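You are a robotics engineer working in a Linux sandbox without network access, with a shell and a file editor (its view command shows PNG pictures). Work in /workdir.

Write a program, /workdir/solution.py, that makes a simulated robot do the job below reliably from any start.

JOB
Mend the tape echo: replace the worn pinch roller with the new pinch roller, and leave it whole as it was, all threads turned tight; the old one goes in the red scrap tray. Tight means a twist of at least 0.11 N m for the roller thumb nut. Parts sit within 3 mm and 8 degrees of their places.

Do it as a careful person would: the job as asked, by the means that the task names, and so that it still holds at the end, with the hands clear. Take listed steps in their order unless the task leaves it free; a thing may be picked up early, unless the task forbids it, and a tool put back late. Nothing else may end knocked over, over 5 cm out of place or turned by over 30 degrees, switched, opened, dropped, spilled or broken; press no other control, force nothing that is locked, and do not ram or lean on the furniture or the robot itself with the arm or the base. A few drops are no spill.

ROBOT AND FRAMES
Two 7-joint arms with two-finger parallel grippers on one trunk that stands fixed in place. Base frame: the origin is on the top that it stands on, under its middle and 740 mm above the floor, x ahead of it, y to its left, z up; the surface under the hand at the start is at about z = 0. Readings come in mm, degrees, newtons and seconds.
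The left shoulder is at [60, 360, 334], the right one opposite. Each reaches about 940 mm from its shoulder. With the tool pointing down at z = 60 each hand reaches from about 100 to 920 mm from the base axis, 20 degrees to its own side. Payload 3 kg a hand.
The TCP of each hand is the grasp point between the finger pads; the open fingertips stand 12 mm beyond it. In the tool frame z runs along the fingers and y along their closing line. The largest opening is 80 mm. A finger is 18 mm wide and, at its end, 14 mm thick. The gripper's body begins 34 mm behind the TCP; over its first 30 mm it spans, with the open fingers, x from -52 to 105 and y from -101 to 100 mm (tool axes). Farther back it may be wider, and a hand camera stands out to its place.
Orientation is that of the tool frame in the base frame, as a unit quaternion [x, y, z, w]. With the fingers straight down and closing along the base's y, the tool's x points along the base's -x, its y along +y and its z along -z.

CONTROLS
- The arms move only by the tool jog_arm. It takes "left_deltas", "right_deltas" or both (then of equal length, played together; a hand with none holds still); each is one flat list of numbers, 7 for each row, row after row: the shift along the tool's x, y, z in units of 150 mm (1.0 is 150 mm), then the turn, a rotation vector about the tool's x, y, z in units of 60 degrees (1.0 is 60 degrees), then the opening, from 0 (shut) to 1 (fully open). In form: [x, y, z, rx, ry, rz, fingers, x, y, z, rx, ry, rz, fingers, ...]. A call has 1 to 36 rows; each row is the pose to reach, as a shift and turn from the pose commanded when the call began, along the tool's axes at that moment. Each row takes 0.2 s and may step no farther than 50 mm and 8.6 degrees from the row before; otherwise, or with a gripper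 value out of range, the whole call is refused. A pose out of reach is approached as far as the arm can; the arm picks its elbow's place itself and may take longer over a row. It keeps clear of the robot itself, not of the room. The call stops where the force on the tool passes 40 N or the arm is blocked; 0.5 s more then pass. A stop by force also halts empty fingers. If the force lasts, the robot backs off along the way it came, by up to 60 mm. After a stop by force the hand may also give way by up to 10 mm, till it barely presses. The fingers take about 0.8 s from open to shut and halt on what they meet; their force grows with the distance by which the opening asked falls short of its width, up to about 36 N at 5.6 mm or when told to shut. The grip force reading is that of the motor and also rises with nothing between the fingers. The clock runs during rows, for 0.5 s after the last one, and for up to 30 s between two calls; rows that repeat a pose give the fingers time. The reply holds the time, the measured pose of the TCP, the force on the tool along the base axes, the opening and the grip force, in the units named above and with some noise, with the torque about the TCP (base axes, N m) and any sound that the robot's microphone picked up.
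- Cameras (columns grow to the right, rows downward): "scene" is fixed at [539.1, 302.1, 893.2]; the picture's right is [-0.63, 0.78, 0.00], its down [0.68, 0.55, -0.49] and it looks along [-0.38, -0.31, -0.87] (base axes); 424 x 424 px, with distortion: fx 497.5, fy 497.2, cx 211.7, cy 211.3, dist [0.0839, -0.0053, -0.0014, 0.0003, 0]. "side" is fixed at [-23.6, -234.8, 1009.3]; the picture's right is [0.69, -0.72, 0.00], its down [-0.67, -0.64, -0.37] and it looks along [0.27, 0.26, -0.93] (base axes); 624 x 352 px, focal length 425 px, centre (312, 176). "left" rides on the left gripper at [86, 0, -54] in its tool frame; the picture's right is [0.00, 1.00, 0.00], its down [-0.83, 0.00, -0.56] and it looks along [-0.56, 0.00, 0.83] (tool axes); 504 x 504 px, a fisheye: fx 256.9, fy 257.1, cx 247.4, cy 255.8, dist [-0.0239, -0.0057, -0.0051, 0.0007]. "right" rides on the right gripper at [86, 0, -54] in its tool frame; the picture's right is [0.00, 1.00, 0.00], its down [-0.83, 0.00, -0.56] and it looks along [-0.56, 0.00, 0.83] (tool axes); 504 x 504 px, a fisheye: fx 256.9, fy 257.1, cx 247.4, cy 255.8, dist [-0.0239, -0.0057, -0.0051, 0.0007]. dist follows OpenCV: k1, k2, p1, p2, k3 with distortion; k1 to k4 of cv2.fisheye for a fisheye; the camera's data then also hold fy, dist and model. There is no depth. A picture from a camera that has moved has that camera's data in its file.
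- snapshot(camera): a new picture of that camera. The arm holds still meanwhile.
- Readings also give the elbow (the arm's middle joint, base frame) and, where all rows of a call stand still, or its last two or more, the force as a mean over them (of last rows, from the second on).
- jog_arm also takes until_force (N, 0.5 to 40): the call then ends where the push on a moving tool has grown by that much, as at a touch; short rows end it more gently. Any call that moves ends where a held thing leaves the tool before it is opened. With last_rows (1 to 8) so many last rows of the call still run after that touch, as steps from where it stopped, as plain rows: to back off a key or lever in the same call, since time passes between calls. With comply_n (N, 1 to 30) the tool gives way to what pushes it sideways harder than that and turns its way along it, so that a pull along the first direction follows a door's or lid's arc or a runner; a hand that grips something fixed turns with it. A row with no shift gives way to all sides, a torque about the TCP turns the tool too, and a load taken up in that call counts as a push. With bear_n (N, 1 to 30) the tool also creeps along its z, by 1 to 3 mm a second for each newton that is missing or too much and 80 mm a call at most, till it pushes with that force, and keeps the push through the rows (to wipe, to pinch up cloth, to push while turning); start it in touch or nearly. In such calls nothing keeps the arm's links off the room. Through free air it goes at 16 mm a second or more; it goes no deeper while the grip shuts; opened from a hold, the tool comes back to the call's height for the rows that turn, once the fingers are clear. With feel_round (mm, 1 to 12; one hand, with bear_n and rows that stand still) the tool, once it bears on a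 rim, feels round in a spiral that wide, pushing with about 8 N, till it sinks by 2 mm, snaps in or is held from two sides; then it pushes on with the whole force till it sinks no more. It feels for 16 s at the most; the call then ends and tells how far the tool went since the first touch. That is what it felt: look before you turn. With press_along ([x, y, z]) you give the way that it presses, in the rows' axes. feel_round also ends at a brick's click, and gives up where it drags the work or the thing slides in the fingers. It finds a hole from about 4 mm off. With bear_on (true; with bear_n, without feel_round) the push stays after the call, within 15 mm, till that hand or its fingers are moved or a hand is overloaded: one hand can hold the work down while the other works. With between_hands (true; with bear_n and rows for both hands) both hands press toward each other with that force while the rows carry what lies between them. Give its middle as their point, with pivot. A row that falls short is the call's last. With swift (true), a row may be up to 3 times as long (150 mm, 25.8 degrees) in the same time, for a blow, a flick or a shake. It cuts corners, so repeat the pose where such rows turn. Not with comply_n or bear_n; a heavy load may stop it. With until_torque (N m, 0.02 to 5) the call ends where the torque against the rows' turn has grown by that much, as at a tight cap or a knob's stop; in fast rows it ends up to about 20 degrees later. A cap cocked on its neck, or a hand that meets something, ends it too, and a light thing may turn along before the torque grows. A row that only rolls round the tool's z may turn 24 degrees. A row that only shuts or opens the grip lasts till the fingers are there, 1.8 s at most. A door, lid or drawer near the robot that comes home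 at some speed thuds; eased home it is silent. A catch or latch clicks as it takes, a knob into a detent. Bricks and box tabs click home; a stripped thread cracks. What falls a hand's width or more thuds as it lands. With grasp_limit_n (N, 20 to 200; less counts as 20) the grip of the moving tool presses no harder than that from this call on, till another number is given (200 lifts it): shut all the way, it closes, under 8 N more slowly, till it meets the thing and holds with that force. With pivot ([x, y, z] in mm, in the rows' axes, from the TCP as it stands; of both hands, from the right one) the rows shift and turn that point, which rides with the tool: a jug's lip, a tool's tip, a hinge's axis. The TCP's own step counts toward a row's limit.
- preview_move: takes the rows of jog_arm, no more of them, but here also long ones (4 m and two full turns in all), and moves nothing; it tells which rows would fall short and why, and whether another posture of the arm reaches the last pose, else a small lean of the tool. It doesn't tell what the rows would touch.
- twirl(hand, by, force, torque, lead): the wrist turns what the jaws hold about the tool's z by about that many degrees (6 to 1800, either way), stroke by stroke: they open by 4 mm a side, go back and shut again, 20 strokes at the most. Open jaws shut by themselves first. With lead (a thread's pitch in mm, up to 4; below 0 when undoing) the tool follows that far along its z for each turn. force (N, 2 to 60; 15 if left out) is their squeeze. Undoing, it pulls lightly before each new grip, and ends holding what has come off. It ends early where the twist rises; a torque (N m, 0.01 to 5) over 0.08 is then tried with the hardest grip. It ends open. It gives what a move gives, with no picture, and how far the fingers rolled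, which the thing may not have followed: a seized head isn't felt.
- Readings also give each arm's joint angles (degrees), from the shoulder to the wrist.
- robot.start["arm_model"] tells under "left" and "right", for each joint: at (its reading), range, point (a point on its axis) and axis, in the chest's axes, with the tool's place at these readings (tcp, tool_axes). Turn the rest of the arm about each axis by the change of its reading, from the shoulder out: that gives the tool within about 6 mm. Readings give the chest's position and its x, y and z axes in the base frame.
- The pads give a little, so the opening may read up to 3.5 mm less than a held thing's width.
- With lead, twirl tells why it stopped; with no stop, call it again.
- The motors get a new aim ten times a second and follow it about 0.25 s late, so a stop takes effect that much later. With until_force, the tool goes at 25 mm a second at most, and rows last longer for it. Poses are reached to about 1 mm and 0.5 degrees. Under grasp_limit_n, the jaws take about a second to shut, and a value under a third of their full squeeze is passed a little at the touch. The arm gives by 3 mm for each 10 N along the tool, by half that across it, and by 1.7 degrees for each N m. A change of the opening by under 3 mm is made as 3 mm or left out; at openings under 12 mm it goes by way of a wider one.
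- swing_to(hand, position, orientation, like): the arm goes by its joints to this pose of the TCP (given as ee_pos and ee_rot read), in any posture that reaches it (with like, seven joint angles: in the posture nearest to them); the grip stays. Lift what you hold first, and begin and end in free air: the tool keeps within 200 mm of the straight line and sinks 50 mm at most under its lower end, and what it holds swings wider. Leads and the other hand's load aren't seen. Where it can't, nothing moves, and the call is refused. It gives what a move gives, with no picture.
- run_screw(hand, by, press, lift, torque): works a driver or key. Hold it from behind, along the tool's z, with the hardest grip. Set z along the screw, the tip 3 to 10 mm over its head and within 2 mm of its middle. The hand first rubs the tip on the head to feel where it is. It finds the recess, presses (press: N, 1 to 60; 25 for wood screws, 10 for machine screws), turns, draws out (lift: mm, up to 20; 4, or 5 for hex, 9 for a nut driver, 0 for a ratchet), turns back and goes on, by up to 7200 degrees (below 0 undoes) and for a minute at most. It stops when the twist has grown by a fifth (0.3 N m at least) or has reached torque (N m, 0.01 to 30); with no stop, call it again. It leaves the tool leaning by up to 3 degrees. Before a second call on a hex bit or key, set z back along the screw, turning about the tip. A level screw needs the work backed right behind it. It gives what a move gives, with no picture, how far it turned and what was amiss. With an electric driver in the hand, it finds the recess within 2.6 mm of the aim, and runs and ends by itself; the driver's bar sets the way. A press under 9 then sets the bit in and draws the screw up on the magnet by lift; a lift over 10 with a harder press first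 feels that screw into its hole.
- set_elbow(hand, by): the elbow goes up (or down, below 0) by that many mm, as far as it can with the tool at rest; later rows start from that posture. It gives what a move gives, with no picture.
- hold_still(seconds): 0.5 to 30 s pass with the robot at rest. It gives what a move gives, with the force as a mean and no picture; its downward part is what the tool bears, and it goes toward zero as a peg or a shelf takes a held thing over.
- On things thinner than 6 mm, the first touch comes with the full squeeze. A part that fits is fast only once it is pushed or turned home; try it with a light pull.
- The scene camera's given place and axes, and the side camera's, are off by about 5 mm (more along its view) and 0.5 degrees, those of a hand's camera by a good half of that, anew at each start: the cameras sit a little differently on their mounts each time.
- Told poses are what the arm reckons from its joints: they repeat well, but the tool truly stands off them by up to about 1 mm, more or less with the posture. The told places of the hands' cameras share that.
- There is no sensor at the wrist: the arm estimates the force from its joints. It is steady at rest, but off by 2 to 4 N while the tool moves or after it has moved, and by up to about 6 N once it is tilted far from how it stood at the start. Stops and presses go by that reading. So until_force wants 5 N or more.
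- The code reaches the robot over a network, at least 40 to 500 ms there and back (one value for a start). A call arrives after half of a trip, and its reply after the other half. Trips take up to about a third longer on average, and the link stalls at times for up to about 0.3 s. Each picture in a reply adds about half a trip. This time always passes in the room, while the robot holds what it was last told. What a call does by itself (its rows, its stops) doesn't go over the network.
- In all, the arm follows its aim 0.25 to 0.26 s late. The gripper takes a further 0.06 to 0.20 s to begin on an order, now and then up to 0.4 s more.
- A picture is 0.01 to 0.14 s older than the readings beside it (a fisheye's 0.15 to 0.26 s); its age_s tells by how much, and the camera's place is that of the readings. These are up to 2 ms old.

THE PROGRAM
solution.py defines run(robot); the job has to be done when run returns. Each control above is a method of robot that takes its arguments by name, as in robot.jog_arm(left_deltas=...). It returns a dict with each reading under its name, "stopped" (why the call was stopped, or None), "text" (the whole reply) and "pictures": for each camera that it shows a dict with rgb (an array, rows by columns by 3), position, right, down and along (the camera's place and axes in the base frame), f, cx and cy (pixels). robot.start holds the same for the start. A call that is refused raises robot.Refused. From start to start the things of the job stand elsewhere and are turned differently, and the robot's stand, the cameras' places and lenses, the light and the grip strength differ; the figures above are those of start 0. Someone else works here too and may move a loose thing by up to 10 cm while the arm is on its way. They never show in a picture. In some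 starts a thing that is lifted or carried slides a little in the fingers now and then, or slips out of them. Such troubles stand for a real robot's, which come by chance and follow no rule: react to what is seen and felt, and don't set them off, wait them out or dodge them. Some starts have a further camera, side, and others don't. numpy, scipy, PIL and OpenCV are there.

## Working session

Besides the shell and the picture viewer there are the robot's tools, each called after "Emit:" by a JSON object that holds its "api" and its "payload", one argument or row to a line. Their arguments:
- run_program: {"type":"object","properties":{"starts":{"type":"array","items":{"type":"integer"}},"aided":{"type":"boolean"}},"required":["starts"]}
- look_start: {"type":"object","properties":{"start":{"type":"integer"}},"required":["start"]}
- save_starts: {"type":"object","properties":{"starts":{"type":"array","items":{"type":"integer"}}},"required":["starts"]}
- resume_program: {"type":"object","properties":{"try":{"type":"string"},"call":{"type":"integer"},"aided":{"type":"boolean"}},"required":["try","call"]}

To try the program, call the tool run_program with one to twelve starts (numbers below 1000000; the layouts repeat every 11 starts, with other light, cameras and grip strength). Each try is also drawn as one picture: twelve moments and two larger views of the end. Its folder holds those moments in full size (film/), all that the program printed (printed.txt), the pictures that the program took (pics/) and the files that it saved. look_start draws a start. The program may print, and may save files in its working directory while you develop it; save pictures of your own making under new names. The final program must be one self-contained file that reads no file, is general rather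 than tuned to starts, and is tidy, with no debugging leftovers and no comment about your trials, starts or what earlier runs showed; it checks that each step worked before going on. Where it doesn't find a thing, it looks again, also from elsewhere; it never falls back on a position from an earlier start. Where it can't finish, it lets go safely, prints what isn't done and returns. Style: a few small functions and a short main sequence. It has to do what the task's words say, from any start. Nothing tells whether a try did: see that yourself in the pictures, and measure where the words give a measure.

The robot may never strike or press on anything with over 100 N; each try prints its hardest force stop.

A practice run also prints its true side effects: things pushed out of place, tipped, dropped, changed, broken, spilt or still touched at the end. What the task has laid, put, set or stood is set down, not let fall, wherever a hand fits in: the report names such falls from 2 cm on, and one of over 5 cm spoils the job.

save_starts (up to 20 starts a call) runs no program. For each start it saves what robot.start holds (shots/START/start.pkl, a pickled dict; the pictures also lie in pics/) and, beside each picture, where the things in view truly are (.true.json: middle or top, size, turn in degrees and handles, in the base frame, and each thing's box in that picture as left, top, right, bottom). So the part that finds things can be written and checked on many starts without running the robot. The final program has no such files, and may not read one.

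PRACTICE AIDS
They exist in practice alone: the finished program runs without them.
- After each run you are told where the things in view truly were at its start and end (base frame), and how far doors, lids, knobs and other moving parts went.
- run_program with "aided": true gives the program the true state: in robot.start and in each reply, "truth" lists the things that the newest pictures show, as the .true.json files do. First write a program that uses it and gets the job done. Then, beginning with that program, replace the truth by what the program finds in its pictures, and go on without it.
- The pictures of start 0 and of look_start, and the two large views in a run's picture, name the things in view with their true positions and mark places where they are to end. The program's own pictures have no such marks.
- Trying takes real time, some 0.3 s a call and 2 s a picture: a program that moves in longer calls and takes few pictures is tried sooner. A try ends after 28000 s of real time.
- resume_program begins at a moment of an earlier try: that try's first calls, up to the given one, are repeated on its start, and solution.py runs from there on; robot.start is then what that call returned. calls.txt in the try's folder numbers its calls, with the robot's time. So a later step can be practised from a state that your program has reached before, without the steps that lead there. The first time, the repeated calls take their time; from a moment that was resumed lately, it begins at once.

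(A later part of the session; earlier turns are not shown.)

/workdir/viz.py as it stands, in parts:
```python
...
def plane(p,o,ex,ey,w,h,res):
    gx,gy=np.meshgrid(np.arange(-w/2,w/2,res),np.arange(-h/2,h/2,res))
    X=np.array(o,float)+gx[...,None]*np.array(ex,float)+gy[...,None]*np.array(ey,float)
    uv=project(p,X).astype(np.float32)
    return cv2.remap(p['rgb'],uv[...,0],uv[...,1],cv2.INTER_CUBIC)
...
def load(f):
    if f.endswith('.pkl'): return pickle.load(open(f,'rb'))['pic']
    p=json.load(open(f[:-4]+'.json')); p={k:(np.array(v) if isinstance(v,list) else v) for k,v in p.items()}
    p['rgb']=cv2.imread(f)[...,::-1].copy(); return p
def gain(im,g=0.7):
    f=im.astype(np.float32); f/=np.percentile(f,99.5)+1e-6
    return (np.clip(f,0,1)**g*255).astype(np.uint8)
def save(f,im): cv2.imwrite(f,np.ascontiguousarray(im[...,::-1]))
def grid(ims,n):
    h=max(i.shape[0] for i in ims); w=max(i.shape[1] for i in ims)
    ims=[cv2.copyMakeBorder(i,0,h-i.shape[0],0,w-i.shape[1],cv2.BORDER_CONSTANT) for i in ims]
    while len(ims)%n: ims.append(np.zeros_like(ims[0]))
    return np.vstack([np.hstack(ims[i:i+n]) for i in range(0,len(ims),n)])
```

Emit:
{"api": "run_program", "payload": {
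  "starts": [11,12,13,14,15,16,17,18,19,20,21],
  "aided": true
}}

```text
start 11: the program ran to its end; ended at 17 s after 15 calls; force stops 0; side effects: none; picture: runs/006_start11/film.png
truly, at the start (base frame, mm): tape echo middle [210.0, -76.0, 55.0], turned -102.0 degrees; new pinch roller middle [260.0, -285.0, 8.0], turned 143.0 degrees; green roller hood middle [181.0, -136.0, 101.0], turned -102.0 degrees; red scrap tray inside top [310.0, 207.0, 4.0], turned -76.0 degrees; tape echo leaflet middle [529.0, 24.0, 133.0], turned -91.0 degrees; enamel mug middle [350.0, -550.0, 40.0], turned -102.0 degrees; duct tape middle [520.0, -480.0, 24.0], turned -105.0 degrees; red scrap tray middle [310.0, 207.0, 18.0], turned -76.0 degrees; pen pot middle [510.0, 370.0, 49.0], turned -71.0 degrees
truly, at the end (base frame, mm): tape echo middle [210.0, -76.0, 55.0], turned -102.0 degrees; new pinch roller middle [260.0, -285.0, 8.0], turned 143.0 degrees; green roller hood middle [181.0, -136.0, 101.0], turned -102.0 degrees; red scrap tray inside top [310.0, 207.0, 4.0], turned -76.0 degrees; enamel mug middle [350.0, -550.0, 40.0], turned -102.0 degrees; tape echo leaflet middle [529.0, 24.0, 133.0], turned -91.0 degrees; duct tape middle [520.0, -480.0, 24.0], turned -105.0 degrees; red scrap tray middle [310.0, 207.0, 18.0], turned -76.0 degrees
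move t 1.2 left pos [557.2  49.1 430.2] rv [0. 0. 0.] F [-0.4 -0.7  0.4] T [ 0.1  -0.02  0.03] op 79.9 gf 0.0 stop None q [28.4  4.3  3.8 98.7 -0.3 77.  32.2]
move t 2.1 right pos [ 382.4 -424.1  430. ] rv [-0.11 -0.11  0.  ] F [-0.7 -0.7 -0.6] T [ 0.12  0.02 -0.04] op 79.9 gf 0.0 stop None q [ -8.  -42.5  -2.5 142.5  -1.8  79.8  -9.5]
move t 3.6 right pos [ 392.3 -299.8  400.3] rv [-0.46 20.04 -0.23] F [-2.1  0.6 -0.4] T [-0.12 -0.08 -0.14] op 79.9 gf 0.2 stop None q [ -2.2 -26.7   9.2 132.7   5.5  93.8   4.9]
move t 5.9 left pos [392.2 299.8 399.4] rv [-0.12 20.15 -0.12] F [ 1.2 -1.5  1.2] T [0.27 0.16 0.01] op 79.9 gf 0.1 stop None q [ 17.8 -26.7  -7.9 133.    0.4  93.3  11.2]
move t 9.1 right pos [ 394.  -519.4  397.9] rv [ 0.35 20.04  0.  ] F [-0.9  0.2  0.1] T [ 0.01  0.29 -0.01] op 79.9 gf 0.0 stop None q [-12.3 -21.6  -8.1 128.9  -9.1  91.7 -18.1]
move t 11.9 left pos [393.2   0.  399.2] rv [ 0.23 20.17 -0.12] F [ 1.1 -1.   0.4] T [ 0.16  0.15 -0.01] op 79.9 gf 0.0 stop None q [ 29.7  -3.   11.8 110.4  13.6  88.1  39. ]
move t 14.2 left pos [ 231.5 -136.8  329.6] rv [  0.    -0.46 -11.82] F [-0.1  0.6  0.2] T [ 0.16  0.06 -0.01] op 79.9 gf 0.1 stop None q [ 41.7  -4.1  28.9 123.2   1.9  60.2  57.7]
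move t 15.3 left pos [ 231.  -135.6  249.5] rv [ -0.23   0.11 -11.82] F [-0.8 -0.9  1. ] T [ 0.24 -0.02 -0.05] op 79.9 gf 0.0 stop None q [ 41.6   2.1  29.4 129.4  -1.1  48.7  60. ]
move t 16.9 left pos [ 180.3 -136.1  174.8] rv [  0.11   0.11 -12.17] F [ 0.2 -0.1  0. ] T [0.16 0.08 0.03] op 79.9 gf 0.1 stop None q [ 45.2   8.9  30.8 134.8  -7.3  37.9  69.4]

start 12: the program ran to its end; ended at 20 s after 15 calls; force stops 0; side effects: none; picture: runs/006_start12/film.png
truly, at the start (base frame, mm): tape echo middle [246.0, 23.0, 55.0], turned -74.0 degrees; new pinch roller middle [204.0, -281.0, 8.0], turned 53.0 degrees; green roller hood middle [248.0, -44.0, 101.0], turned -74.0 degrees; red scrap tray inside top [274.0, 339.0, 4.0], turned -101.0 degrees; tape echo leaflet middle [560.0, 70.0, 133.0], turned -89.0 degrees; duct tape middle [520.0, -380.0, 24.0], turned -105.0 degrees; enamel mug middle [350.0, -450.0, 40.0], turned -102.0 degrees; pen pot middle [510.0, 470.0, 49.0], turned -71.0 degrees
truly, at the end (base frame, mm): tape echo middle [246.0, 23.0, 55.0], turned -74.0 degrees; new pinch roller middle [204.0, -281.0, 8.0], turned 53.0 degrees; green roller hood middle [248.0, -44.0, 101.0], turned -74.0 degrees; red scrap tray inside top [274.0, 339.0, 4.0], turned -101.0 degrees; tape echo leaflet middle [560.0, 70.0, 133.0], turned -89.0 degrees; enamel mug middle [350.0, -450.0, 40.0], turned -102.0 degrees; red scrap tray middle [274.0, 339.0, 18.0], turned -101.0 degrees; duct tape middle [520.0, -380.0, 24.0], turned -105.0 degrees
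move t 1.3 left pos [648.  206.7 430.5] rv [0. 0. 0.] F [ 1.   0.7 -1. ] T [-0.07  0.17 -0.01] op 79.9 gf 0.1 stop None q [ 9.8  8.2  5.3 93.6 -0.8 78.2 15.2]
move t 2.9 right pos [ 477.6 -238.8  430.2] rv [ 0.   -0.11  0.  ] F [ 1.8  0.5 -3.1] T [ 0.02  0.1  -0.1 ] op 79.9 gf 0.1 stop None q [  5.4 -23.    9.2 127.8   3.7  74.9  13. ]
move t 4.3 right pos [ 392.4 -299.6  400.2] rv [ 0.23 19.81  0.12] F [ 0.8  0.6 -1.4] T [ 0.1   0.02 -0.03] op 79.9 gf 0.2 stop None q [  3.9 -26.7   3.8 133.    4.3  93.3   6.4]
move t 6.7 left pos [392.8 299.7 398.5] rv [-0.35 19.81  0.12] F [ 3.   1.5 -0.6] T [-0.05  0.21  0.07] op 79.9 gf 0.0 stop None q [  6.8 -26.5   1.3 133.1   3.5  93.    7.4]
move t 10.7 right pos [ 392.8 -519.2  400.1] rv [-0.23 20.39  0.  ] F [ 1.3 -0.3 -1.4] T [-0.03  0.09 -0.14] op 79.9 gf 0.1 stop None q [ -6.5 -22.2 -12.8 128.7 -11.1  92.5 -16.2]
move t 13.9 left pos [ 3.914e+02 -2.000e-01  3.990e+02] rv [ 0.35 20.04  0.12] F [ 1.2  2.4 -0.3] T [-0.23  0.2   0.14] op 79.9 gf 0.1 stop None q [ 19.3  -3.4  22.2 110.6  14.1  88.2  39. ]
move t 16.2 left pos [297.7 -43.4 329.7] rv [ 0.    0.12 15.87] F [-1.3  1.3 -1.3] T [-0.12 -0.12  0.17] op 79.9 gf 0.1 stop None q [ 24.  -16.1  33.6 133.6  10.3  60.3  67.3]
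move t 17.5 left pos [298.4 -43.8 250.2] rv [ 0.    0.34 15.74] F [ 0.3  0.1 -0.3] T [0.02 0.15 0.06] op 79.9 gf 0.1 stop None q [ 23.1  -8.6  36.1 139.7   7.2  47.7  69.7]
move t 19.5 left pos [248.  -44.6 175. ] rv [-0.11 -0.34 16.32] F [-0.3  0.8 -0.8] T [0.   0.16 0.1 ] op 79.9 gf 0.0 stop None q [ 24.7  -2.3  40.7 147.5   2.2  34.1  79.9]

start 13: the program ran to its end; ended at 15 s after 15 calls; force stops 0; side effects: none; picture: runs/006_start13/film.png
truly, at the start (base frame, mm): tape echo middle [271.0, 105.0, 55.0], turned -84.0 degrees; new pinch roller middle [116.0, 8.0, 8.0], turned -71.0 degrees; green roller hood middle [262.0, 39.0, 101.0], turned -84.0 degrees; red scrap tray inside top [246.0, 380.0, 4.0], turned -91.0 degrees; tape echo leaflet middle [513.0, 77.0, 133.0], turned -89.0 degrees; pen pot middle [510.0, 520.0, 49.0], turned -71.0 degrees
truly, at the end (base frame, mm): tape echo middle [271.0, 105.0, 55.0], turned -84.0 degrees; new pinch roller middle [116.0, 8.0, 8.0], turned -71.0 degrees; green roller hood middle [262.0, 39.0, 101.0], turned -84.0 degrees; red scrap tray inside top [246.0, 380.0, 4.0], turned -91.0 degrees; tape echo leaflet middle [513.0, 77.0, 133.0], turned -89.0 degrees; red scrap tray middle [246.0, 380.0, 18.0], turned -91.0 degrees; enamel mug middle [350.0, -400.0, 40.0], turned -102.0 degrees; duct tape middle [520.0, -330.0, 24.0], turned -105.0 degrees
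move t 0.8 left pos [464.7 408.  430.5] rv [0.   0.11 0.  ] F [-1.1  1.9 -3. ] T [-0.23 -0.16 -0.06] op 80.0 gf 0.1 stop None q [ -4.4 -27.5  -2.  131.8  -1.   75.8  -5.9]
move t 1.6 right pos [609.4 -10.1 430. ] rv [0. 0. 0.] F [ 0.3  0.6 -0.1] T [ 0.11 -0.15  0.  ] op 80.0 gf 0.1 stop None q [28.5 17.1  4.9 81.4 -1.4 81.6 33.3]
move t 4.9 right pos [ 393.2 -298.9  399.7] rv [ 0.12 19.92  0.12] F [-0.6  0.2  0.8] T [-0.14 -0.27 -0.02] op 80.0 gf 0.3 stop None q [ 16.  -26.5  -6.4 132.8   0.9  93.1  10.6]
move t 6.2 left pos [392.1 300.2 399.3] rv [ 0.35 20.15 -0.23] F [-0.3  1.9 -1. ] T [-0.09  0.24 -0.04] op 80.0 gf 0.1 stop None q [  0.8 -26.6   6.5 132.9   4.7  93.6   5.4]
move t 8.3 right pos [ 392.  -521.2  400.3] rv [ 0.   20.15  0.12] F [0.1 0.9 1.7] T [-0.02  0.01  0.  ] op 80.0 gf 0.1 stop None q [  6.4 -23.9 -24.  128.5 -14.4  93.5 -12.6]
move t 10.6 left pos [394.   -0.5 401.2] rv [ 0.12 19.92  0.12] F [-0.8  3.1 -1.4] T [-0.19 -0.03  0.03] op 80.0 gf 0.0 stop None q [ 13.3  -3.4  27.8 110.2  14.4  88.3  38.6]
move t 12.0 left pos [312.2  39.2 329.5] rv [-0.69 -0.11  6.31] F [-0.2  1.1  0.3] T [-0.07 -0.08  0.03] op 80.0 gf 0.0 stop None q [ 17.4 -28.9  31.8 144.   17.3  61.7  44. ]
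move t 13.0 left pos [312.1  39.4 250.1] rv [0.34 0.11 5.84] F [-1.1  1.2 -0.7] T [-0.2   0.09 -0.01] op 80.0 gf 0.1 stop None q [ 16.4 -21.1  36.  150.1  16.2  48.8  45.3]
move t 14.4 left pos [262.1  38.5 175.1] rv [-0.23 -0.11  5.84] F [-0.6  1.8 -0.5] T [-0.12 -0.1  -0.16] op 80.0 gf 0.0 stop None q [ 19.1 -15.7  42.1 158.9  18.8  34.2  50.3]

start 14: the program ran to its end; ended at 17 s after 15 calls; force stops 0; side effects: none; picture: runs/006_start14/film.png
truly, at the start (base frame, mm): tape echo middle [288.0, -97.0, 55.0], turned -119.0 degrees; new pinch roller middle [431.0, -325.0, 8.0], turned -70.0 degrees; green roller hood middle [243.0, -146.0, 101.0], turned -119.0 degrees; red scrap tray inside top [278.0, 183.0, 4.0], turned -74.0 degrees; tape echo leaflet middle [599.0, -102.0, 133.0], turned -96.0 degrees; duct tape middle [570.0, -530.0, 24.0], turned -105.0 degrees; enamel mug middle [400.0, -600.0, 40.0], turned -102.0 degrees
truly, at the end (base frame, mm): tape echo middle [288.0, -97.0, 55.0], turned -119.0 degrees; new pinch roller middle [431.0, -325.0, 8.0], turned -70.0 degrees; green roller hood middle [243.0, -146.0, 101.0], turned -119.0 degrees; red scrap tray inside top [278.0, 183.0, 4.0], turned -74.0 degrees; tape echo leaflet middle [599.0, -102.0, 133.0], turned -96.0 degrees; red scrap tray middle [278.0, 183.0, 18.0], turned -74.0 degrees; enamel mug middle [400.0, -600.0, 40.0], turned -102.0 degrees; duct tape middle [570.0, -530.0, 24.0], turned -105.0 degrees
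move t 1.0 left pos [603.6 -38.5 430.5] rv [0.   0.   0.11] F [0.5 0.2 0.1] T [-0.15 -0.08  0.01] op 80.1 gf 0.0 stop None q [33.2 22.2  4.1 73.9 -1.6 84.  37.2]
move t 2.2 right pos [ 456.5 -411.6  429.9] rv [0. 0. 0.] F [ 1.   0.2 -0.2] T [-0.11  0.   -0.16] op 80.1 gf 0.1 stop None q [ -7.8 -28.9   0.3 133.1   0.2  75.9  -7.5]
move t 3.6 right pos [ 392.4 -300.   399.8] rv [-0.12 20.15 -0.23] F [ 0.1 -0.5  1.1] T [ 0.05 -0.11 -0.12] op 80.1 gf 0.1 stop None q [ -2.4 -26.7   9.2 132.7   5.7  93.8   4.7]
move t 6.4 left pos [392.4 300.1 398.8] rv [ 0.12 19.81 -0.12] F [-1.4 -0.1  1.6] T [ 0.09 -0.26 -0.04] op 80.1 gf 0.0 stop None q [ 1.800e+01 -2.690e+01 -8.000e+00  1.332e+02  1.000e-01  9.290e+01
  1.140e+01]
move t 8.6 right pos [ 392.9 -520.5  399.4] rv [ 0.23 19.7   0.23] F [-0.5  2.1  0.8] T [-0.15 -0.04  0.05] op 80.1 gf 0.2 stop None q [-12.5 -22.   -8.  129.1  -9.3  91.5 -18.4]
move t 11.7 left pos [ 3.935e+02 -3.000e-01  4.006e+02] rv [-0.12 20.15 -0.12] F [-0.1  0.4  0.5] T [-0.33 -0.22  0.04] op 80.1 gf 0.0 stop None q [ 29.9  -3.2  11.5 110.4  13.9  88.1  38.8]
move t 13.6 left pos [ 292.8 -145.7  330.4] rv [  0.12   0.   -28.96] F [ 0.3 -2.   1.6] T [ 0.23 -0.29  0.04] op 80.1 gf 0.0 stop None q [ 41.1   1.9  24.4 116.6  -1.   61.8  37.1]
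move t 15.5 left pos [ 293.2 -146.5  250.2] rv [  0.     0.   -28.82] F [ 0.5 -0.8 -0.2] T [ 0.   -0.16 -0.11] op 80.1 gf 0.1 stop None q [ 41.4   7.7  24.3 122.4  -4.1  50.7  39.4]
move t 16.8 left pos [ 243.6 -146.3  174.3] rv [  0.12   0.   -28.71] F [-0.8 -0.6 -0.5] T [ 0.05 -0.31 -0.11] op 80.1 gf 0.1 stop None q [ 48.1  12.5  22.  129.1  -7.5  39.5  46.6]

start 15: the program ran to its end; ended at 15 s after 15 calls; force stops 0; side effects: none; picture: runs/006_start15/film.png
truly, at the start (base frame, mm): tape echo middle [270.0, 69.0, 55.0], turned -75.0 degrees; new pinch roller middle [173.0, -266.0, 8.0], turned -114.0 degrees; green roller hood middle [272.0, 2.0, 101.0], turned -75.0 degrees; red scrap tray inside top [254.0, 391.0, 4.0], turned -103.0 degrees; pen pot middle [560.0, 520.0, 49.0], turned -71.0 degrees; tape echo leaflet middle [590.0, 159.0, 133.0], turned -85.0 degrees; duct tape middle [570.0, -330.0, 24.0], turned -105.0 degrees; insulating tape middle [380.0, 600.0, 10.0], turned -76.0 degrees; red scrap tray middle [254.0, 391.0, 18.0], turned -103.0 degrees; enamel mug middle [400.0, -400.0, 40.0], turned -102.0 degrees
truly, at the end (base frame, mm): tape echo middle [270.0, 69.0, 55.0], turned -75.0 degrees; new pinch roller middle [173.0, -266.0, 8.0], turned -114.0 degrees; green roller hood middle [272.0, 2.0, 101.0], turned -75.0 degrees; red scrap tray inside top [254.0, 391.0, 4.0], turned -103.0 degrees; tape echo leaflet middle [590.0, 159.0, 133.0], turned -85.0 degrees; enamel mug middle [400.0, -400.0, 40.0], turned -102.0 degrees; red scrap tray middle [254.0, 391.0, 18.0], turned -103.0 degrees
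move t 1.3 left pos [544.2 375.7 430.2] rv [ 0.   -0.11  0.11] F [ 0.1 -0.3 -2.9] T [-0.16  0.01  0.  ] op 80.0 gf 0.0 stop None q [ -1.8 -14.    0.  119.5   0.   74.3  -1.8]
move t 2.1 right pos [ 601.  -212.3  430.7] rv [ 0.   -0.11  0.  ] F [ 0.  -0.1 -0.8] T [-0.05  0.06  0.  ] op 80.0 gf 0.1 stop None q [ 10.4  -0.5   4.9 104.5   0.   75.9  15.3]
move t 3.9 right pos [ 391.5 -299.9  399.2] rv [ 0.23 19.81  0.  ] F [ 1.9 -1.4  0. ] T [ 0.11  0.22 -0.1 ] op 80.0 gf 0.1 stop None q [  7.8 -26.7   0.5 133.2   3.2  93.1   7.8]
move t 5.5 left pos [392.2 299.  399.6] rv [ 0.23 19.92 -0.12] F [ 1.5  0.9 -1.8] T [-0.04  0.28  0.02] op 80.0 gf 0.1 stop None q [  2.4 -26.6   5.3 132.9   4.5  93.4   6.1]
move t 7.7 right pos [ 392.6 -520.5  401.2] rv [ 0.   20.51  0.  ] F [ 0.6  0.  -2.8] T [ 0.05  0.26 -0.17] op 80.0 gf 0.0 stop None q [ -2.9 -22.4 -16.1 128.4 -11.9  93.  -15.3]
move t 10.7 left pos [393.5   1.8 401.6] rv [-0.12 20.04 -0.12] F [-0.3  0.4 -2.2] T [-0.24  0.12  0.07] op 80.0 gf 0.0 stop None q [ 14.7  -3.8  26.1 110.5  14.6  88.4  38.1]
move t 13.0 left pos [3.218e+02 3.000e-01 3.293e+02] rv [-0.11  0.11 15.17] F [-0.7  1.1 -1. ] T [-0.19  0.03  0.08] op 80.0 gf 0.1 stop None q [ 17.7 -21.2  34.  137.6  13.5  60.8  58.4]
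move t 14.0 left pos [321.8   1.9 250.8] rv [ 0.    0.11 15.17] F [-1.  -0.1  0.5] T [-0.16 -0.16  0.06] op 80.0 gf 0.0 stop None q [ 16.6 -14.1  37.1 144.2  11.6  47.7  60.3]
move t 15.3 left pos [271.9   2.8 174.1] rv [ 0.   -0.46 14.82] F [ 0.3 -0.2 -0.6] T [-0.08  0.04  0.2 ] op 80.0 gf 0.1 stop None q [ 18.1  -8.4  42.8 153.    9.7  33.4  67.3]

start 16: the program ran to its end; ended at 20 s after 15 calls; force stops 0; side effects: none; picture: runs/006_start16/film.png
truly, at the start (base frame, mm): tape echo middle [223.0, -35.0, 55.0], turned -92.0 degrees; new pinch roller middle [294.0, -244.0, 8.0], turned -51.0 degrees; green roller hood middle [204.0, -100.0, 101.0], turned -92.0 degrees; red scrap tray inside top [247.0, 264.0, 4.0], turned -108.0 degrees; tape echo leaflet middle [483.0, -48.0, 133.0], turned -94.0 degrees; enamel mug middle [400.0, -500.0, 40.0], turned -102.0 degrees; duct tape middle [570.0, -430.0, 24.0], turned -105.0 degrees; pen pot middle [560.0, 420.0, 49.0], turned -71.0 degrees
truly, at the end (base frame, mm): tape echo middle [223.0, -35.0, 55.0], turned -92.0 degrees; new pinch roller middle [294.0, -244.0, 8.0], turned -51.0 degrees; green roller hood middle [204.0, -100.0, 101.0], turned -92.0 degrees; red scrap tray inside top [247.0, 264.0, 4.0], turned -108.0 degrees; tape echo leaflet middle [483.0, -48.0, 133.0], turned -94.0 degrees; enamel mug middle [400.0, -500.0, 40.0], turned -102.0 degrees; red scrap tray middle [247.0, 264.0, 18.0], turned -108.0 degrees; duct tape middle [570.0, -430.0, 24.0], turned -105.0 degrees
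move t 1.3 left pos [625.3  81.5 429.9] rv [ 0.11  0.23 -0.11] F [0.9 0.2 0.1] T [-0.05  0.07  0.06] op 79.9 gf 0.1 stop None q [21.9 12.8  4.9 87.4 -1.1 80.  26.8]
move t 2.2 right pos [ 456.6 -374.7  430.4] rv [-0.11 -0.23  0.23] F [ 0.9  0.8 -0.1] T [-0.05  0.12 -0.22] op 79.9 gf 0.1 stop None q [ -0.3 -29.6  -1.5 133.6  -0.8  75.9  -1.5]
move t 3.6 right pos [ 392.2 -299.5  399.8] rv [ 0.   19.92  0.12] F [-0.3 -0.7  1.3] T [ 0.2  -0.17  0.12] op 79.9 gf 0.1 stop None q [  3.4 -26.6   4.3 133.    4.3  93.3   6.3]
move t 6.9 left pos [393.5 299.7 399.4] rv [ 0.   19.81  0.  ] F [ 0.4 -2.4 -0.1] T [ 0.04  0.01 -0.08] op 79.9 gf 0.0 stop None q [ 13.  -26.4  -3.9 132.9   1.6  93.    9.7]
move t 10.3 right pos [ 391.9 -519.4  399.5] rv [ 0.12 20.15 -0.35] F [-2.  -1.5  0.1] T [ 0.09 -0.18  0.03] op 79.9 gf 0.0 stop None q [ -7.1 -22.3 -12.5 129.  -10.7  92.2 -16.1]
move t 13.8 left pos [391.9   1.1 400. ] rv [-0.12 19.92  0.  ] F [-0.1 -0.9  0.8] T [-0.08 -0.12 -0.02] op 79.9 gf 0.1 stop None q [ 25.1  -3.7  16.2 111.   14.1  87.8  38.7]
move t 16.6 left pos [ 253.9 -100.1  330.1] rv [ 0.11  0.34 -2.18] F [0.3 0.3 0.8] T [-0.1  -0.04  0.1 ] op 79.9 gf 0.2 stop None q [ 34.4  -9.3  31.6 127.9   5.9  60.4  60.5]
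move t 17.9 left pos [ 254.7 -100.7  250.3] rv [ 0.11 -0.11 -1.72] F [-0.2  0.1  1.3] T [-0.13 -0.13  0.04] op 79.9 gf 0.2 stop None q [ 33.9  -2.4  33.1 133.9   1.5  48.2  64.3]
move t 19.6 left pos [203.4 -99.9 174.5] rv [-0.23 -0.11 -2.18] F [0.1 0.2 1.6] T [ 0.02 -0.11  0.05] op 79.9 gf 0.0 stop None q [ 36.7   4.3  35.6 140.7  -4.3  35.6  73.6]

start 17: the program ran to its end; ended at 22 s after 15 calls; force stops 0; side effects: none; picture: runs/006_start17/film.png
truly, at the start (base frame, mm): tape echo middle [214.0, 14.0, 55.0], turned -100.0 degrees; new pinch roller middle [250.0, -244.0, 8.0], turned -177.0 degrees; green roller hood middle [187.0, -48.0, 101.0], turned -100.0 degrees; red scrap tray inside top [211.0, 255.0, 4.0], turned -102.0 degrees; tape echo leaflet middle [509.0, -64.0, 133.0], turned -104.0 degrees; pen pot middle [560.0, 420.0, 49.0], turned -71.0 degrees; duct tape middle [570.0, -430.0, 24.0], turned -105.0 degrees; enamel mug middle [400.0, -500.0, 40.0], turned -102.0 degrees; insulating tape middle [380.0, 500.0, 10.0], turned -76.0 degrees
truly, at the end (base frame, mm): tape echo middle [214.0, 14.0, 55.0], turned -100.0 degrees; new pinch roller middle [250.0, -244.0, 8.0], turned -177.0 degrees; green roller hood middle [187.0, -48.0, 101.0], turned -100.0 degrees; red scrap tray inside top [211.0, 255.0, 4.0], turned -102.0 degrees; tape echo leaflet middle [509.0, -64.0, 133.0], turned -104.0 degrees; red scrap tray middle [211.0, 255.0, 18.0], turned -102.0 degrees; enamel mug middle [400.0, -500.0, 40.0], turned -102.0 degrees; duct tape middle [570.0, -430.0, 24.0], turned -105.0 degrees
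move t 1.4 left pos [593.  266.1 430.6] rv [ 0.   -0.11  0.  ] F [-0.8  0.1  0.6] T [-0.07 -0.06  0.03] op 80.1 gf 0.0 stop None q [  4.1  -4.    5.7 108.6   0.4  75.3   9.7]
move t 3.0 right pos [ 590.4 -238.   430.9] rv [0. 0. 0.] F [-1.1 -0.1  0.3] T [-0.03 -0.27 -0.01] op 80.1 gf 0.1 stop None q [  8.2  -3.4   4.6 107.9   0.3  75.4  12.8]
move t 5.1 right pos [ 391.9 -300.2  399.2] rv [-0.12 19.81  0.12] F [-1.2 -0.7  1.4] T [ 0.03 -0.07  0.13] op 80.1 gf 0.1 stop None q [  6.8 -26.7   1.4 133.1   3.2  93.2   7.4]
move t 7.3 left pos [392.5 299.7 399.7] rv [ 0.   19.7  -0.12] F [0.1 1.  1.2] T [-0.06 -0.12  0.03] op 80.1 gf 0.1 stop None q [  4.1 -26.7   3.7 133.    4.1  93.2   6.5]
move t 11.0 right pos [ 391.5 -519.9  399.5] rv [ 0.23 20.39 -0.35] F [ 0.6 -0.3  0.5] T [0.03 0.06 0.24] op 80.1 gf 0.2 stop None q [ -3.9 -22.4 -15.4 128.7 -11.4  92.8 -15.4]
move t 14.5 left pos [3.927e+02 3.000e-01 3.997e+02] rv [ 0.   20.15 -0.23] F [-0.1  0.4  0.2] T [0.04 0.07 0.1 ] op 80.1 gf 0.1 stop None q [ 16.6  -3.4  24.5 110.5  14.4  88.3  38.3]
move t 17.1 left pos [237.  -48.9 330.5] rv [ 0.23  0.   -9.76] F [1.5 2.  0.9] T [-0.14  0.26  0.19] op 80.1 gf 0.0 stop None q [ 26.8 -21.9  37.3 137.2  14.7  61.4  45. ]
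move t 18.7 left pos [236.5 -48.3 250.2] rv [-0.23  0.23 -9.76] F [ 0.2 -0.7  1.7] T [0.17 0.   0.12] op 80.1 gf 0.1 stop None q [ 25.7 -14.5  40.8 144.   13.2  47.8  46.9]
move t 21.0 left pos [187.4 -47.3 175. ] rv [ -0.23   0.11 -10.21] F [0.1 1.1 1.4] T [-0.14 -0.15  0.04] op 80.1 gf 0.0 stop None q [ 26.3  -6.6  47.5 150.8   9.1  34.   55.8]

start 18: the program ran to its end; ended at 19 s after 15 calls; force stops 0; side effects: none; picture: runs/006_start18/film.png
truly, at the start (base frame, mm): tape echo middle [294.0, -243.0, 55.0], turned -85.0 degrees; new pinch roller middle [206.0, -556.0, 8.0], turned 21.0 degrees; green roller hood middle [283.0, -310.0, 101.0], turned -85.0 degrees; red scrap tray inside top [187.0, -2.0, 4.0], turned -63.0 degrees; tape echo leaflet middle [596.0, -281.0, 133.0], turned -90.0 degrees; enamel mug middle [400.0, -700.0, 40.0], turned -102.0 degrees; duct tape middle [570.0, -630.0, 24.0], turned -105.0 degrees; pen pot middle [560.0, 220.0, 49.0], turned -71.0 degrees; red scrap tray middle [187.0, -2.0, 18.0], turned -63.0 degrees
truly, at the end (base frame, mm): tape echo middle [294.0, -243.0, 55.0], turned -85.0 degrees; new pinch roller middle [206.0, -556.0, 8.0], turned 21.0 degrees; green roller hood middle [283.0, -310.0, 101.0], turned -85.0 degrees; red scrap tray inside top [187.0, -2.0, 4.0], turned -63.0 degrees; tape echo leaflet middle [596.0, -281.0, 133.0], turned -90.0 degrees; red scrap tray middle [187.0, -2.0, 18.0], turned -63.0 degrees; enamel mug middle [400.0, -700.0, 40.0], turned -102.0 degrees; duct tape middle [570.0, -630.0, 24.0], turned -105.0 degrees
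move t 1.2 left pos [483.9 -34.9 430.3] rv [0.11 0.   0.  ] F [ 0.   0.  -1.1] T [-0.11  0.01  0.12] op 80.1 gf 0.0 stop None q [ 40.4   3.    2.7 100.3  -0.2  76.7  43.1]
move t 2.4 right pos [ 441.6 -489.5  430.6] rv [ 0.   -0.11 -0.11] F [0.9 1.  0.3] T [-0.15  0.16 -0.01] op 80.1 gf 0.0 stop None q [-19.5 -28.4   0.7 132.5   0.3  75.8 -19. ]
move t 4.1 right pos [ 392.1 -299.7  399.4] rv [-0.35 20.04  0.12] F [-1.  -0.9  2.4] T [ 0.01 -0.21 -0.12] op 80.1 gf 0.0 stop None q [-10.4 -27.7  16.  132.8   7.9  94.1   1.7]
move t 7.2 left pos [392.1 298.6 399. ] rv [-0.12 19.92  0.  ] F [ 0.1  0.9 -0.1] T [-0.11  0.03  0.12] op 80.1 gf 0.1 stop None q [ 26.9 -27.6 -15.4 133.   -2.1  93.1  14.6]
move t 9.3 right pos [ 392.4 -520.5  398.4] rv [ 0.23 20.17  0.12] F [-0.5  0.1  0.5] T [ 0.05 -0.08 -0.03] op 80.1 gf 0.1 stop None q [-2.190e+01 -2.160e+01  1.000e-01  1.291e+02 -7.200e+00  9.140e+01
 -2.080e+01]
move t 12.3 left pos [392.6   1.2 399.7] rv [-0.23 19.92 -0.12] F [ 0.7  0.2 -1.4] T [ 0.02  0.08 -0.08] op 80.1 gf 0.0 stop None q [ 38.2  -3.4   3.4 110.9  13.4  87.6  39.2]
move t 14.8 left pos [ 332.5 -309.4  329. ] rv [ 0.57 -0.11  4.93] F [-0.1  0.7  1.2] T [-0.19  0.05  0.14] op 80.1 gf 0.0 stop None q [61.8 34.1  8.8 70.3 -5.3 76.5 75.4]
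move t 16.6 left pos [ 332.8 -311.8  250.1] rv [-0.23  0.23  4.93] F [-0.1  0.9 -0.9] T [-0.11 -0.09  0.08] op 80.1 gf 0.1 stop None q [61.3 36.4  8.8 78.3 -5.4 65.6 75.6]
move t 18.6 left pos [ 283.1 -309.6  174.6] rv [-0.23  0.23  4.93] F [ 0.9  0.9 -0.8] T [-0.1   0.08  0.11] op 80.1 gf 0.1 stop None q [ 47.4  41.5  30.6  87.5 -23.3  57.3  89.3]

start 19: the program ran to its end; ended at 18 s after 15 calls; force stops 0; side effects: none; picture: runs/006_start19/film.png
truly, at the start (base frame, mm): tape echo middle [265.0, 26.0, 55.0], turned -107.0 degrees; new pinch roller middle [381.0, -255.0, 8.0], turned -75.0 degrees; green roller hood middle [231.0, -31.0, 101.0], turned -107.0 degrees; red scrap tray inside top [246.0, 323.0, 4.0], turned -127.0 degrees; tape echo leaflet middle [561.0, 6.0, 133.0], turned -98.0 degrees; pen pot middle [560.0, 470.0, 49.0], turned -71.0 degrees; red scrap tray middle [246.0, 323.0, 18.0], turned -127.0 degrees; duct tape middle [570.0, -380.0, 24.0], turned -105.0 degrees
truly, at the end (base frame, mm): tape echo middle [265.0, 26.0, 55.0], turned -107.0 degrees; new pinch roller middle [381.0, -255.0, 8.0], turned -75.0 degrees; green roller hood middle [231.0, -31.0, 101.0], turned -107.0 degrees; red scrap tray inside top [246.0, 323.0, 4.0], turned -127.0 degrees; tape echo leaflet middle [561.0, 6.0, 133.0], turned -98.0 degrees; enamel mug middle [400.0, -450.0, 40.0], turned -102.0 degrees; red scrap tray middle [246.0, 323.0, 18.0], turned -127.0 degrees; duct tape middle [570.0, -380.0, 24.0], turned -105.0 degrees
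move t 1.2 left pos [456.9 241.7 430.1] rv [ 0.11 -0.11  0.  ] F [ 0.7 -1.8 -1.5] T [ 0.14  0.03 -0.09] op 80.0 gf 0.0 stop None q [ -0.5 -27.3  14.3 130.8   6.6  75.8  10.6]
move t 2.1 right pos [ 527.2 -186.4  430.7] rv [0.   0.11 0.11] F [-2.3  0.5 -1.1] T [-0.03 -0.26 -0.15] op 80.0 gf 0.1 stop None q [ 13.8 -11.5   6.1 116.8   1.2  74.7  19.3]
move t 3.8 right pos [ 392.3 -300.2  399.2] rv [ 0.35 20.04  0.  ] F [-1.5  2.   0.6] T [-0.15 -0.23 -0.02] op 80.0 gf 0.0 stop None q [ 10.  -26.5  -1.4 133.    2.6  93.2   8.5]
move t 5.2 left pos [393.3 299.9 399.9] rv [ 0.12 20.04  0.  ] F [ 1.9 -2.8 -0.4] T [ 0.18  0.17 -0.12] op 80.0 gf 0.0 stop None q [ -2.  -26.7   8.8 132.7   5.7  93.6   4.6]
move t 8.4 right pos [ 392.9 -519.4  401.6] rv [-0.23 19.92  0.  ] F [-3.2  1.8 -0.1] T [-0.3  -0.25  0.25] op 80.0 gf 0.1 stop None q [ -0.8 -23.1 -17.8 128.6 -12.5  92.8 -14.4]
move t 11.8 left pos [3.917e+02 3.000e-01 4.007e+02] rv [ 0.   19.92  0.  ] F [ 0.4 -0.1 -0.5] T [-0.09  0.13 -0.03] op 80.0 gf 0.1 stop None q [ 10.5  -3.9  30.5 110.7  14.8  88.2  38.2]
move t 14.3 left pos [281.7 -31.3 330.1] rv [ -0.12   0.23 -17.02] F [ 0.5 -1.6 -0.3] T [0.22 0.05 0.03] op 80.0 gf 0.2 stop None q [ 19.5 -21.2  38.2 136.6  15.1  61.3  31.4]
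move t 15.7 left pos [280.7 -31.3 249.5] rv [ -0.12  -0.12 -17.02] F [ 0.4 -2.   0.8] T [0.1  0.01 0.02] op 80.0 gf 0.1 stop None q [ 18.3 -13.8  42.2 143.3  12.5  47.6  34.3]
move t 17.2 left pos [230.7 -31.5 176. ] rv [ -0.12  -0.23 -17.02] F [ 0.5 -0.9  0.4] T [0.01 0.11 0.13] op 80.0 gf 0.0 stop None q [ 19.2  -7.   48.4 150.8   9.2  34.   42.8]

start 20: the program ran to its end; ended at 20 s after 15 calls; force stops 0; side effects: none; picture: runs/006_start20/film.png
truly, at the start (base frame, mm): tape echo middle [284.0, -148.0, 55.0], turned -82.0 degrees; new pinch roller middle [121.0, -70.0, 8.0], turned 126.0 degrees; green roller hood middle [277.0, -215.0, 101.0], turned -82.0 degrees; red scrap tray inside top [93.0, 150.0, 4.0], turned -92.0 degrees; tape echo leaflet middle [542.0, -30.0, 133.0], turned -87.0 degrees; enamel mug middle [350.0, -550.0, 40.0], turned -102.0 degrees; duct tape middle [520.0, -480.0, 24.0], turned -105.0 degrees
truly, at the end (base frame, mm): tape echo middle [284.0, -148.0, 55.0], turned -82.0 degrees; new pinch roller middle [121.0, -70.0, 8.0], turned 126.0 degrees; green roller hood middle [277.0, -215.0, 101.0], turned -82.0 degrees; red scrap tray inside top [93.0, 150.0, 4.0], turned -92.0 degrees; tape echo leaflet middle [542.0, -30.0, 133.0], turned -87.0 degrees; enamel mug middle [350.0, -550.0, 40.0], turned -102.0 degrees; duct tape middle [520.0, -480.0, 24.0], turned -105.0 degrees; red scrap tray middle [93.0, 150.0, 18.0], turned -92.0 degrees
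move t 1.3 left pos [484.1 -24.7 429.8] rv [0. 0. 0.] F [-1.1 -0.3  1.6] T [ 0.04 -0.13  0.07] op 80.0 gf 0.1 stop None q [ 33.4   1.8   8.9 101.9  -0.3  76.4  42.4]
move t 2.2 right pos [ 388.3 -495.4  430.7] rv [0. 0. 0.] F [ 0.3 -0.1 -4.2] T [ 0.12  0.03 -0.17] op 80.0 gf 0.1 stop None q [-19.3 -37.3  -2.4 139.1  -1.5  78.2 -20.9]
move t 4.7 right pos [ 392.9 -301.2  399. ] rv [-0.23 19.81  0.12] F [-1.2  0.5 -2.2] T [-0.08  0.    0.08] op 80.0 gf 0.0 stop None q [-10.1 -27.6  15.5 132.9   7.7  93.8   1.5]
move t 7.3 left pos [392.1 300.8 399.6] rv [-0.12 20.15  0.  ] F [ 1.4 -0.7  0.4] T [ 0.19 -0.01 -0.18] op 80.0 gf 0.0 stop None q [ 20.7 -26.9 -10.5 132.9  -0.4  93.3  12.2]
move t 10.7 right pos [ 391.6 -518.1  398.9] rv [ 0.12 20.04  0.  ] F [-0.4 -1.1  0.1] T [-0.01 -0.14  0.02] op 80.0 gf 0.1 stop None q [-19.6 -22.   -1.5 129.4  -7.6  91.4 -19.9]
move t 14.1 left pos [393.   -0.6 399.8] rv [ 0.12 20.15  0.12] F [-0.4 -0.1  0.6] T [-0.07 -0.11  0.01] op 80.0 gf 0.1 stop None q [ 32.5  -3.    9.2 110.3  13.6  88.1  39.3]
move t 16.4 left pos [ 327.3 -214.9  329.8] rv [ 0.23 -0.34  8.15] F [-1.1 -0.3 -0.3] T [ 0.05 -0.03  0.  ] op 80.0 gf 0.1 stop None q [47.4 15.9 19.8 98.9 -6.3 66.3 77.2]
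move t 17.5 left pos [ 327.  -214.9  250.3] rv [-0.34  0.    7.57] F [-0.9  0.2  1.4] T [-0.11 -0.17 -0.2 ] op 80.0 gf 0.0 stop None q [ 47.5  20.1  19.3 105.2  -7.8  55.6  77.7]
move t 19.2 left pos [ 276.9 -215.1  174.5] rv [-0.23  0.    8.26] F [-1.4 -2.   1.4] T [ 0.27 -0.07  0.01] op 80.0 gf 0.0 stop None q [ 53.1  23.3  17.1 112.6  -9.5  45.1  83.8]

start 21: the program ran to its end; ended at 18 s after 15 calls; force stops 0; side effects: none; picture: runs/006_start21/film.png
truly, at the start (base frame, mm): tape echo middle [285.0, -99.0, 55.0], turned -68.0 degrees; new pinch roller middle [224.0, -381.0, 8.0], turned 20.0 degrees; green roller hood middle [294.0, -165.0, 101.0], turned -68.0 degrees; red scrap tray inside top [199.0, 195.0, 4.0], turned -103.0 degrees; duct tape middle [520.0, -530.0, 24.0], turned -105.0 degrees; tape echo leaflet middle [563.0, -184.0, 133.0], turned -88.0 degrees; enamel mug middle [350.0, -600.0, 40.0], turned -102.0 degrees
truly, at the end (base frame, mm): tape echo middle [285.0, -99.0, 55.0], turned -68.0 degrees; new pinch roller middle [224.0, -381.0, 8.0], turned 20.0 degrees; green roller hood middle [294.0, -165.0, 101.0], turned -68.0 degrees; red scrap tray inside top [199.0, 195.0, 4.0], turned -103.0 degrees; tape echo leaflet middle [563.0, -184.0, 133.0], turned -88.0 degrees; enamel mug middle [350.0, -600.0, 40.0], turned -102.0 degrees; duct tape middle [520.0, -530.0, 24.0], turned -105.0 degrees; red scrap tray middle [199.0, 195.0, 18.0], turned -103.0 degrees
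move t 1.0 left pos [484.7 -14.9 430.1] rv [ 0.23 -0.11  0.  ] F [ 0.5  0.7 -1.4] T [ 0.04 -0.05 -0.02] op 79.9 gf 0.1 stop None q [ 36.5   0.6   5.  103.2  -0.3  76.2  41.6]
move t 2.1 right pos [ 493.9 -460.3  430.4] rv [0. 0. 0.] F [1.6 0.2 0. ] T [-0.06  0.24 -0.12] op 79.9 gf 0.1 stop None q [-1.330e+01 -2.080e+01  2.000e-01  1.261e+02  1.000e-01  7.470e+01
 -1.310e+01]
move t 3.9 right pos [ 392.7 -299.8  399.1] rv [-0.35 19.92  0.12] F [0.8 0.5 0.9] T [0.1  0.07 0.05] op 79.9 gf 0.1 stop None q [ -5.4 -27.   11.8 132.9   6.5  93.6   3.3]
move t 7.1 left pos [393.4 299.3 399.6] rv [-0.12 20.04 -0.12] F [-1.  -0.2 -1.1] T [-0.05 -0.26  0.  ] op 79.9 gf 0.0 stop None q [ 24.2 -27.  -13.2 132.7  -1.4  93.3  13.4]
move t 10.1 right pos [ 392.2 -519.9  398.9] rv [ 0.46 20.04 -0.12] F [ 0.5  1.2 -0.1] T [-0.13  0.13  0.02] op 79.9 gf 0.0 stop None q [-15.4 -21.7  -5.5 129.   -8.4  91.8 -19. ]
move t 12.7 left pos [ 3.924e+02 -1.000e-01  3.996e+02] rv [ 0.   20.04 -0.12] F [-0.7  1.1  0.3] T [-0.05  0.1   0.22] op 79.9 gf 0.1 stop None q [ 35.7  -3.2   6.  110.7  13.5  87.8  39.2]
move t 15.4 left pos [ 344.8 -163.8  330. ] rv [ 0.12  0.   21.9 ] F [ 1.   0.5 -1.5] T [ 0.   -0.02 -0.07] op 79.9 gf 0.0 stop None q [ 46.1   8.8  16.2 108.   -2.7  63.6  85.2]
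move t 16.6 left pos [ 344.4 -165.6  250. ] rv [ 0.12  0.   22.37] F [-0.2  0.7 -0.9] T [-0.14 -0.02  0.1 ] op 79.9 gf 0.0 stop None q [ 46.5  13.9  15.9 113.5  -4.7  53.2  87.2]
move t 18.1 left pos [ 293.5 -164.7  174.7] rv [-0.12  0.   22.01] F [ 0.4  0.8 -0.1] T [0.05 0.05 0.2 ] op 79.9 gf 0.1 stop None q [ 52.2  17.   14.  121.7  -6.1  41.8  92.2]
```

```bash
cd /workdir; ls runs
```

```text
002_start0
003_start0
004_start0
005_start0
006_start11
006_start12
006_start13
006_start14
006_start15
006_start16
006_start17
006_start18
006_start19
006_start20
006_start21
```

```bash
cd /workdir; python3 -c "
from viz import *
ims=[]
for s in range(11,22):
    for n in ['sl','sr']:
        p=load(f'runs/006_start{s}/{n}.pkl')
        ims.append(p['rgb'][::1,::1])
save('tmp/a.png',cv2.resize(grid(ims,6),None,fx=0.66,fy=0.66,interpolation=cv2.INTER_AREA))
ims=[]
for s in [11,13,15,18,20,21]:
    for n in ['sl','sm','sr']:
        p=load(f'runs/006_start{s}/{n}.pkl')
        ims.append(gain(plane(p,[300,0,0],[0,-1,0],[-1,0,0],1600,900,2.5)))
save('tmp/b.png',grid(ims,3))
"
```

```text
(no output)
```

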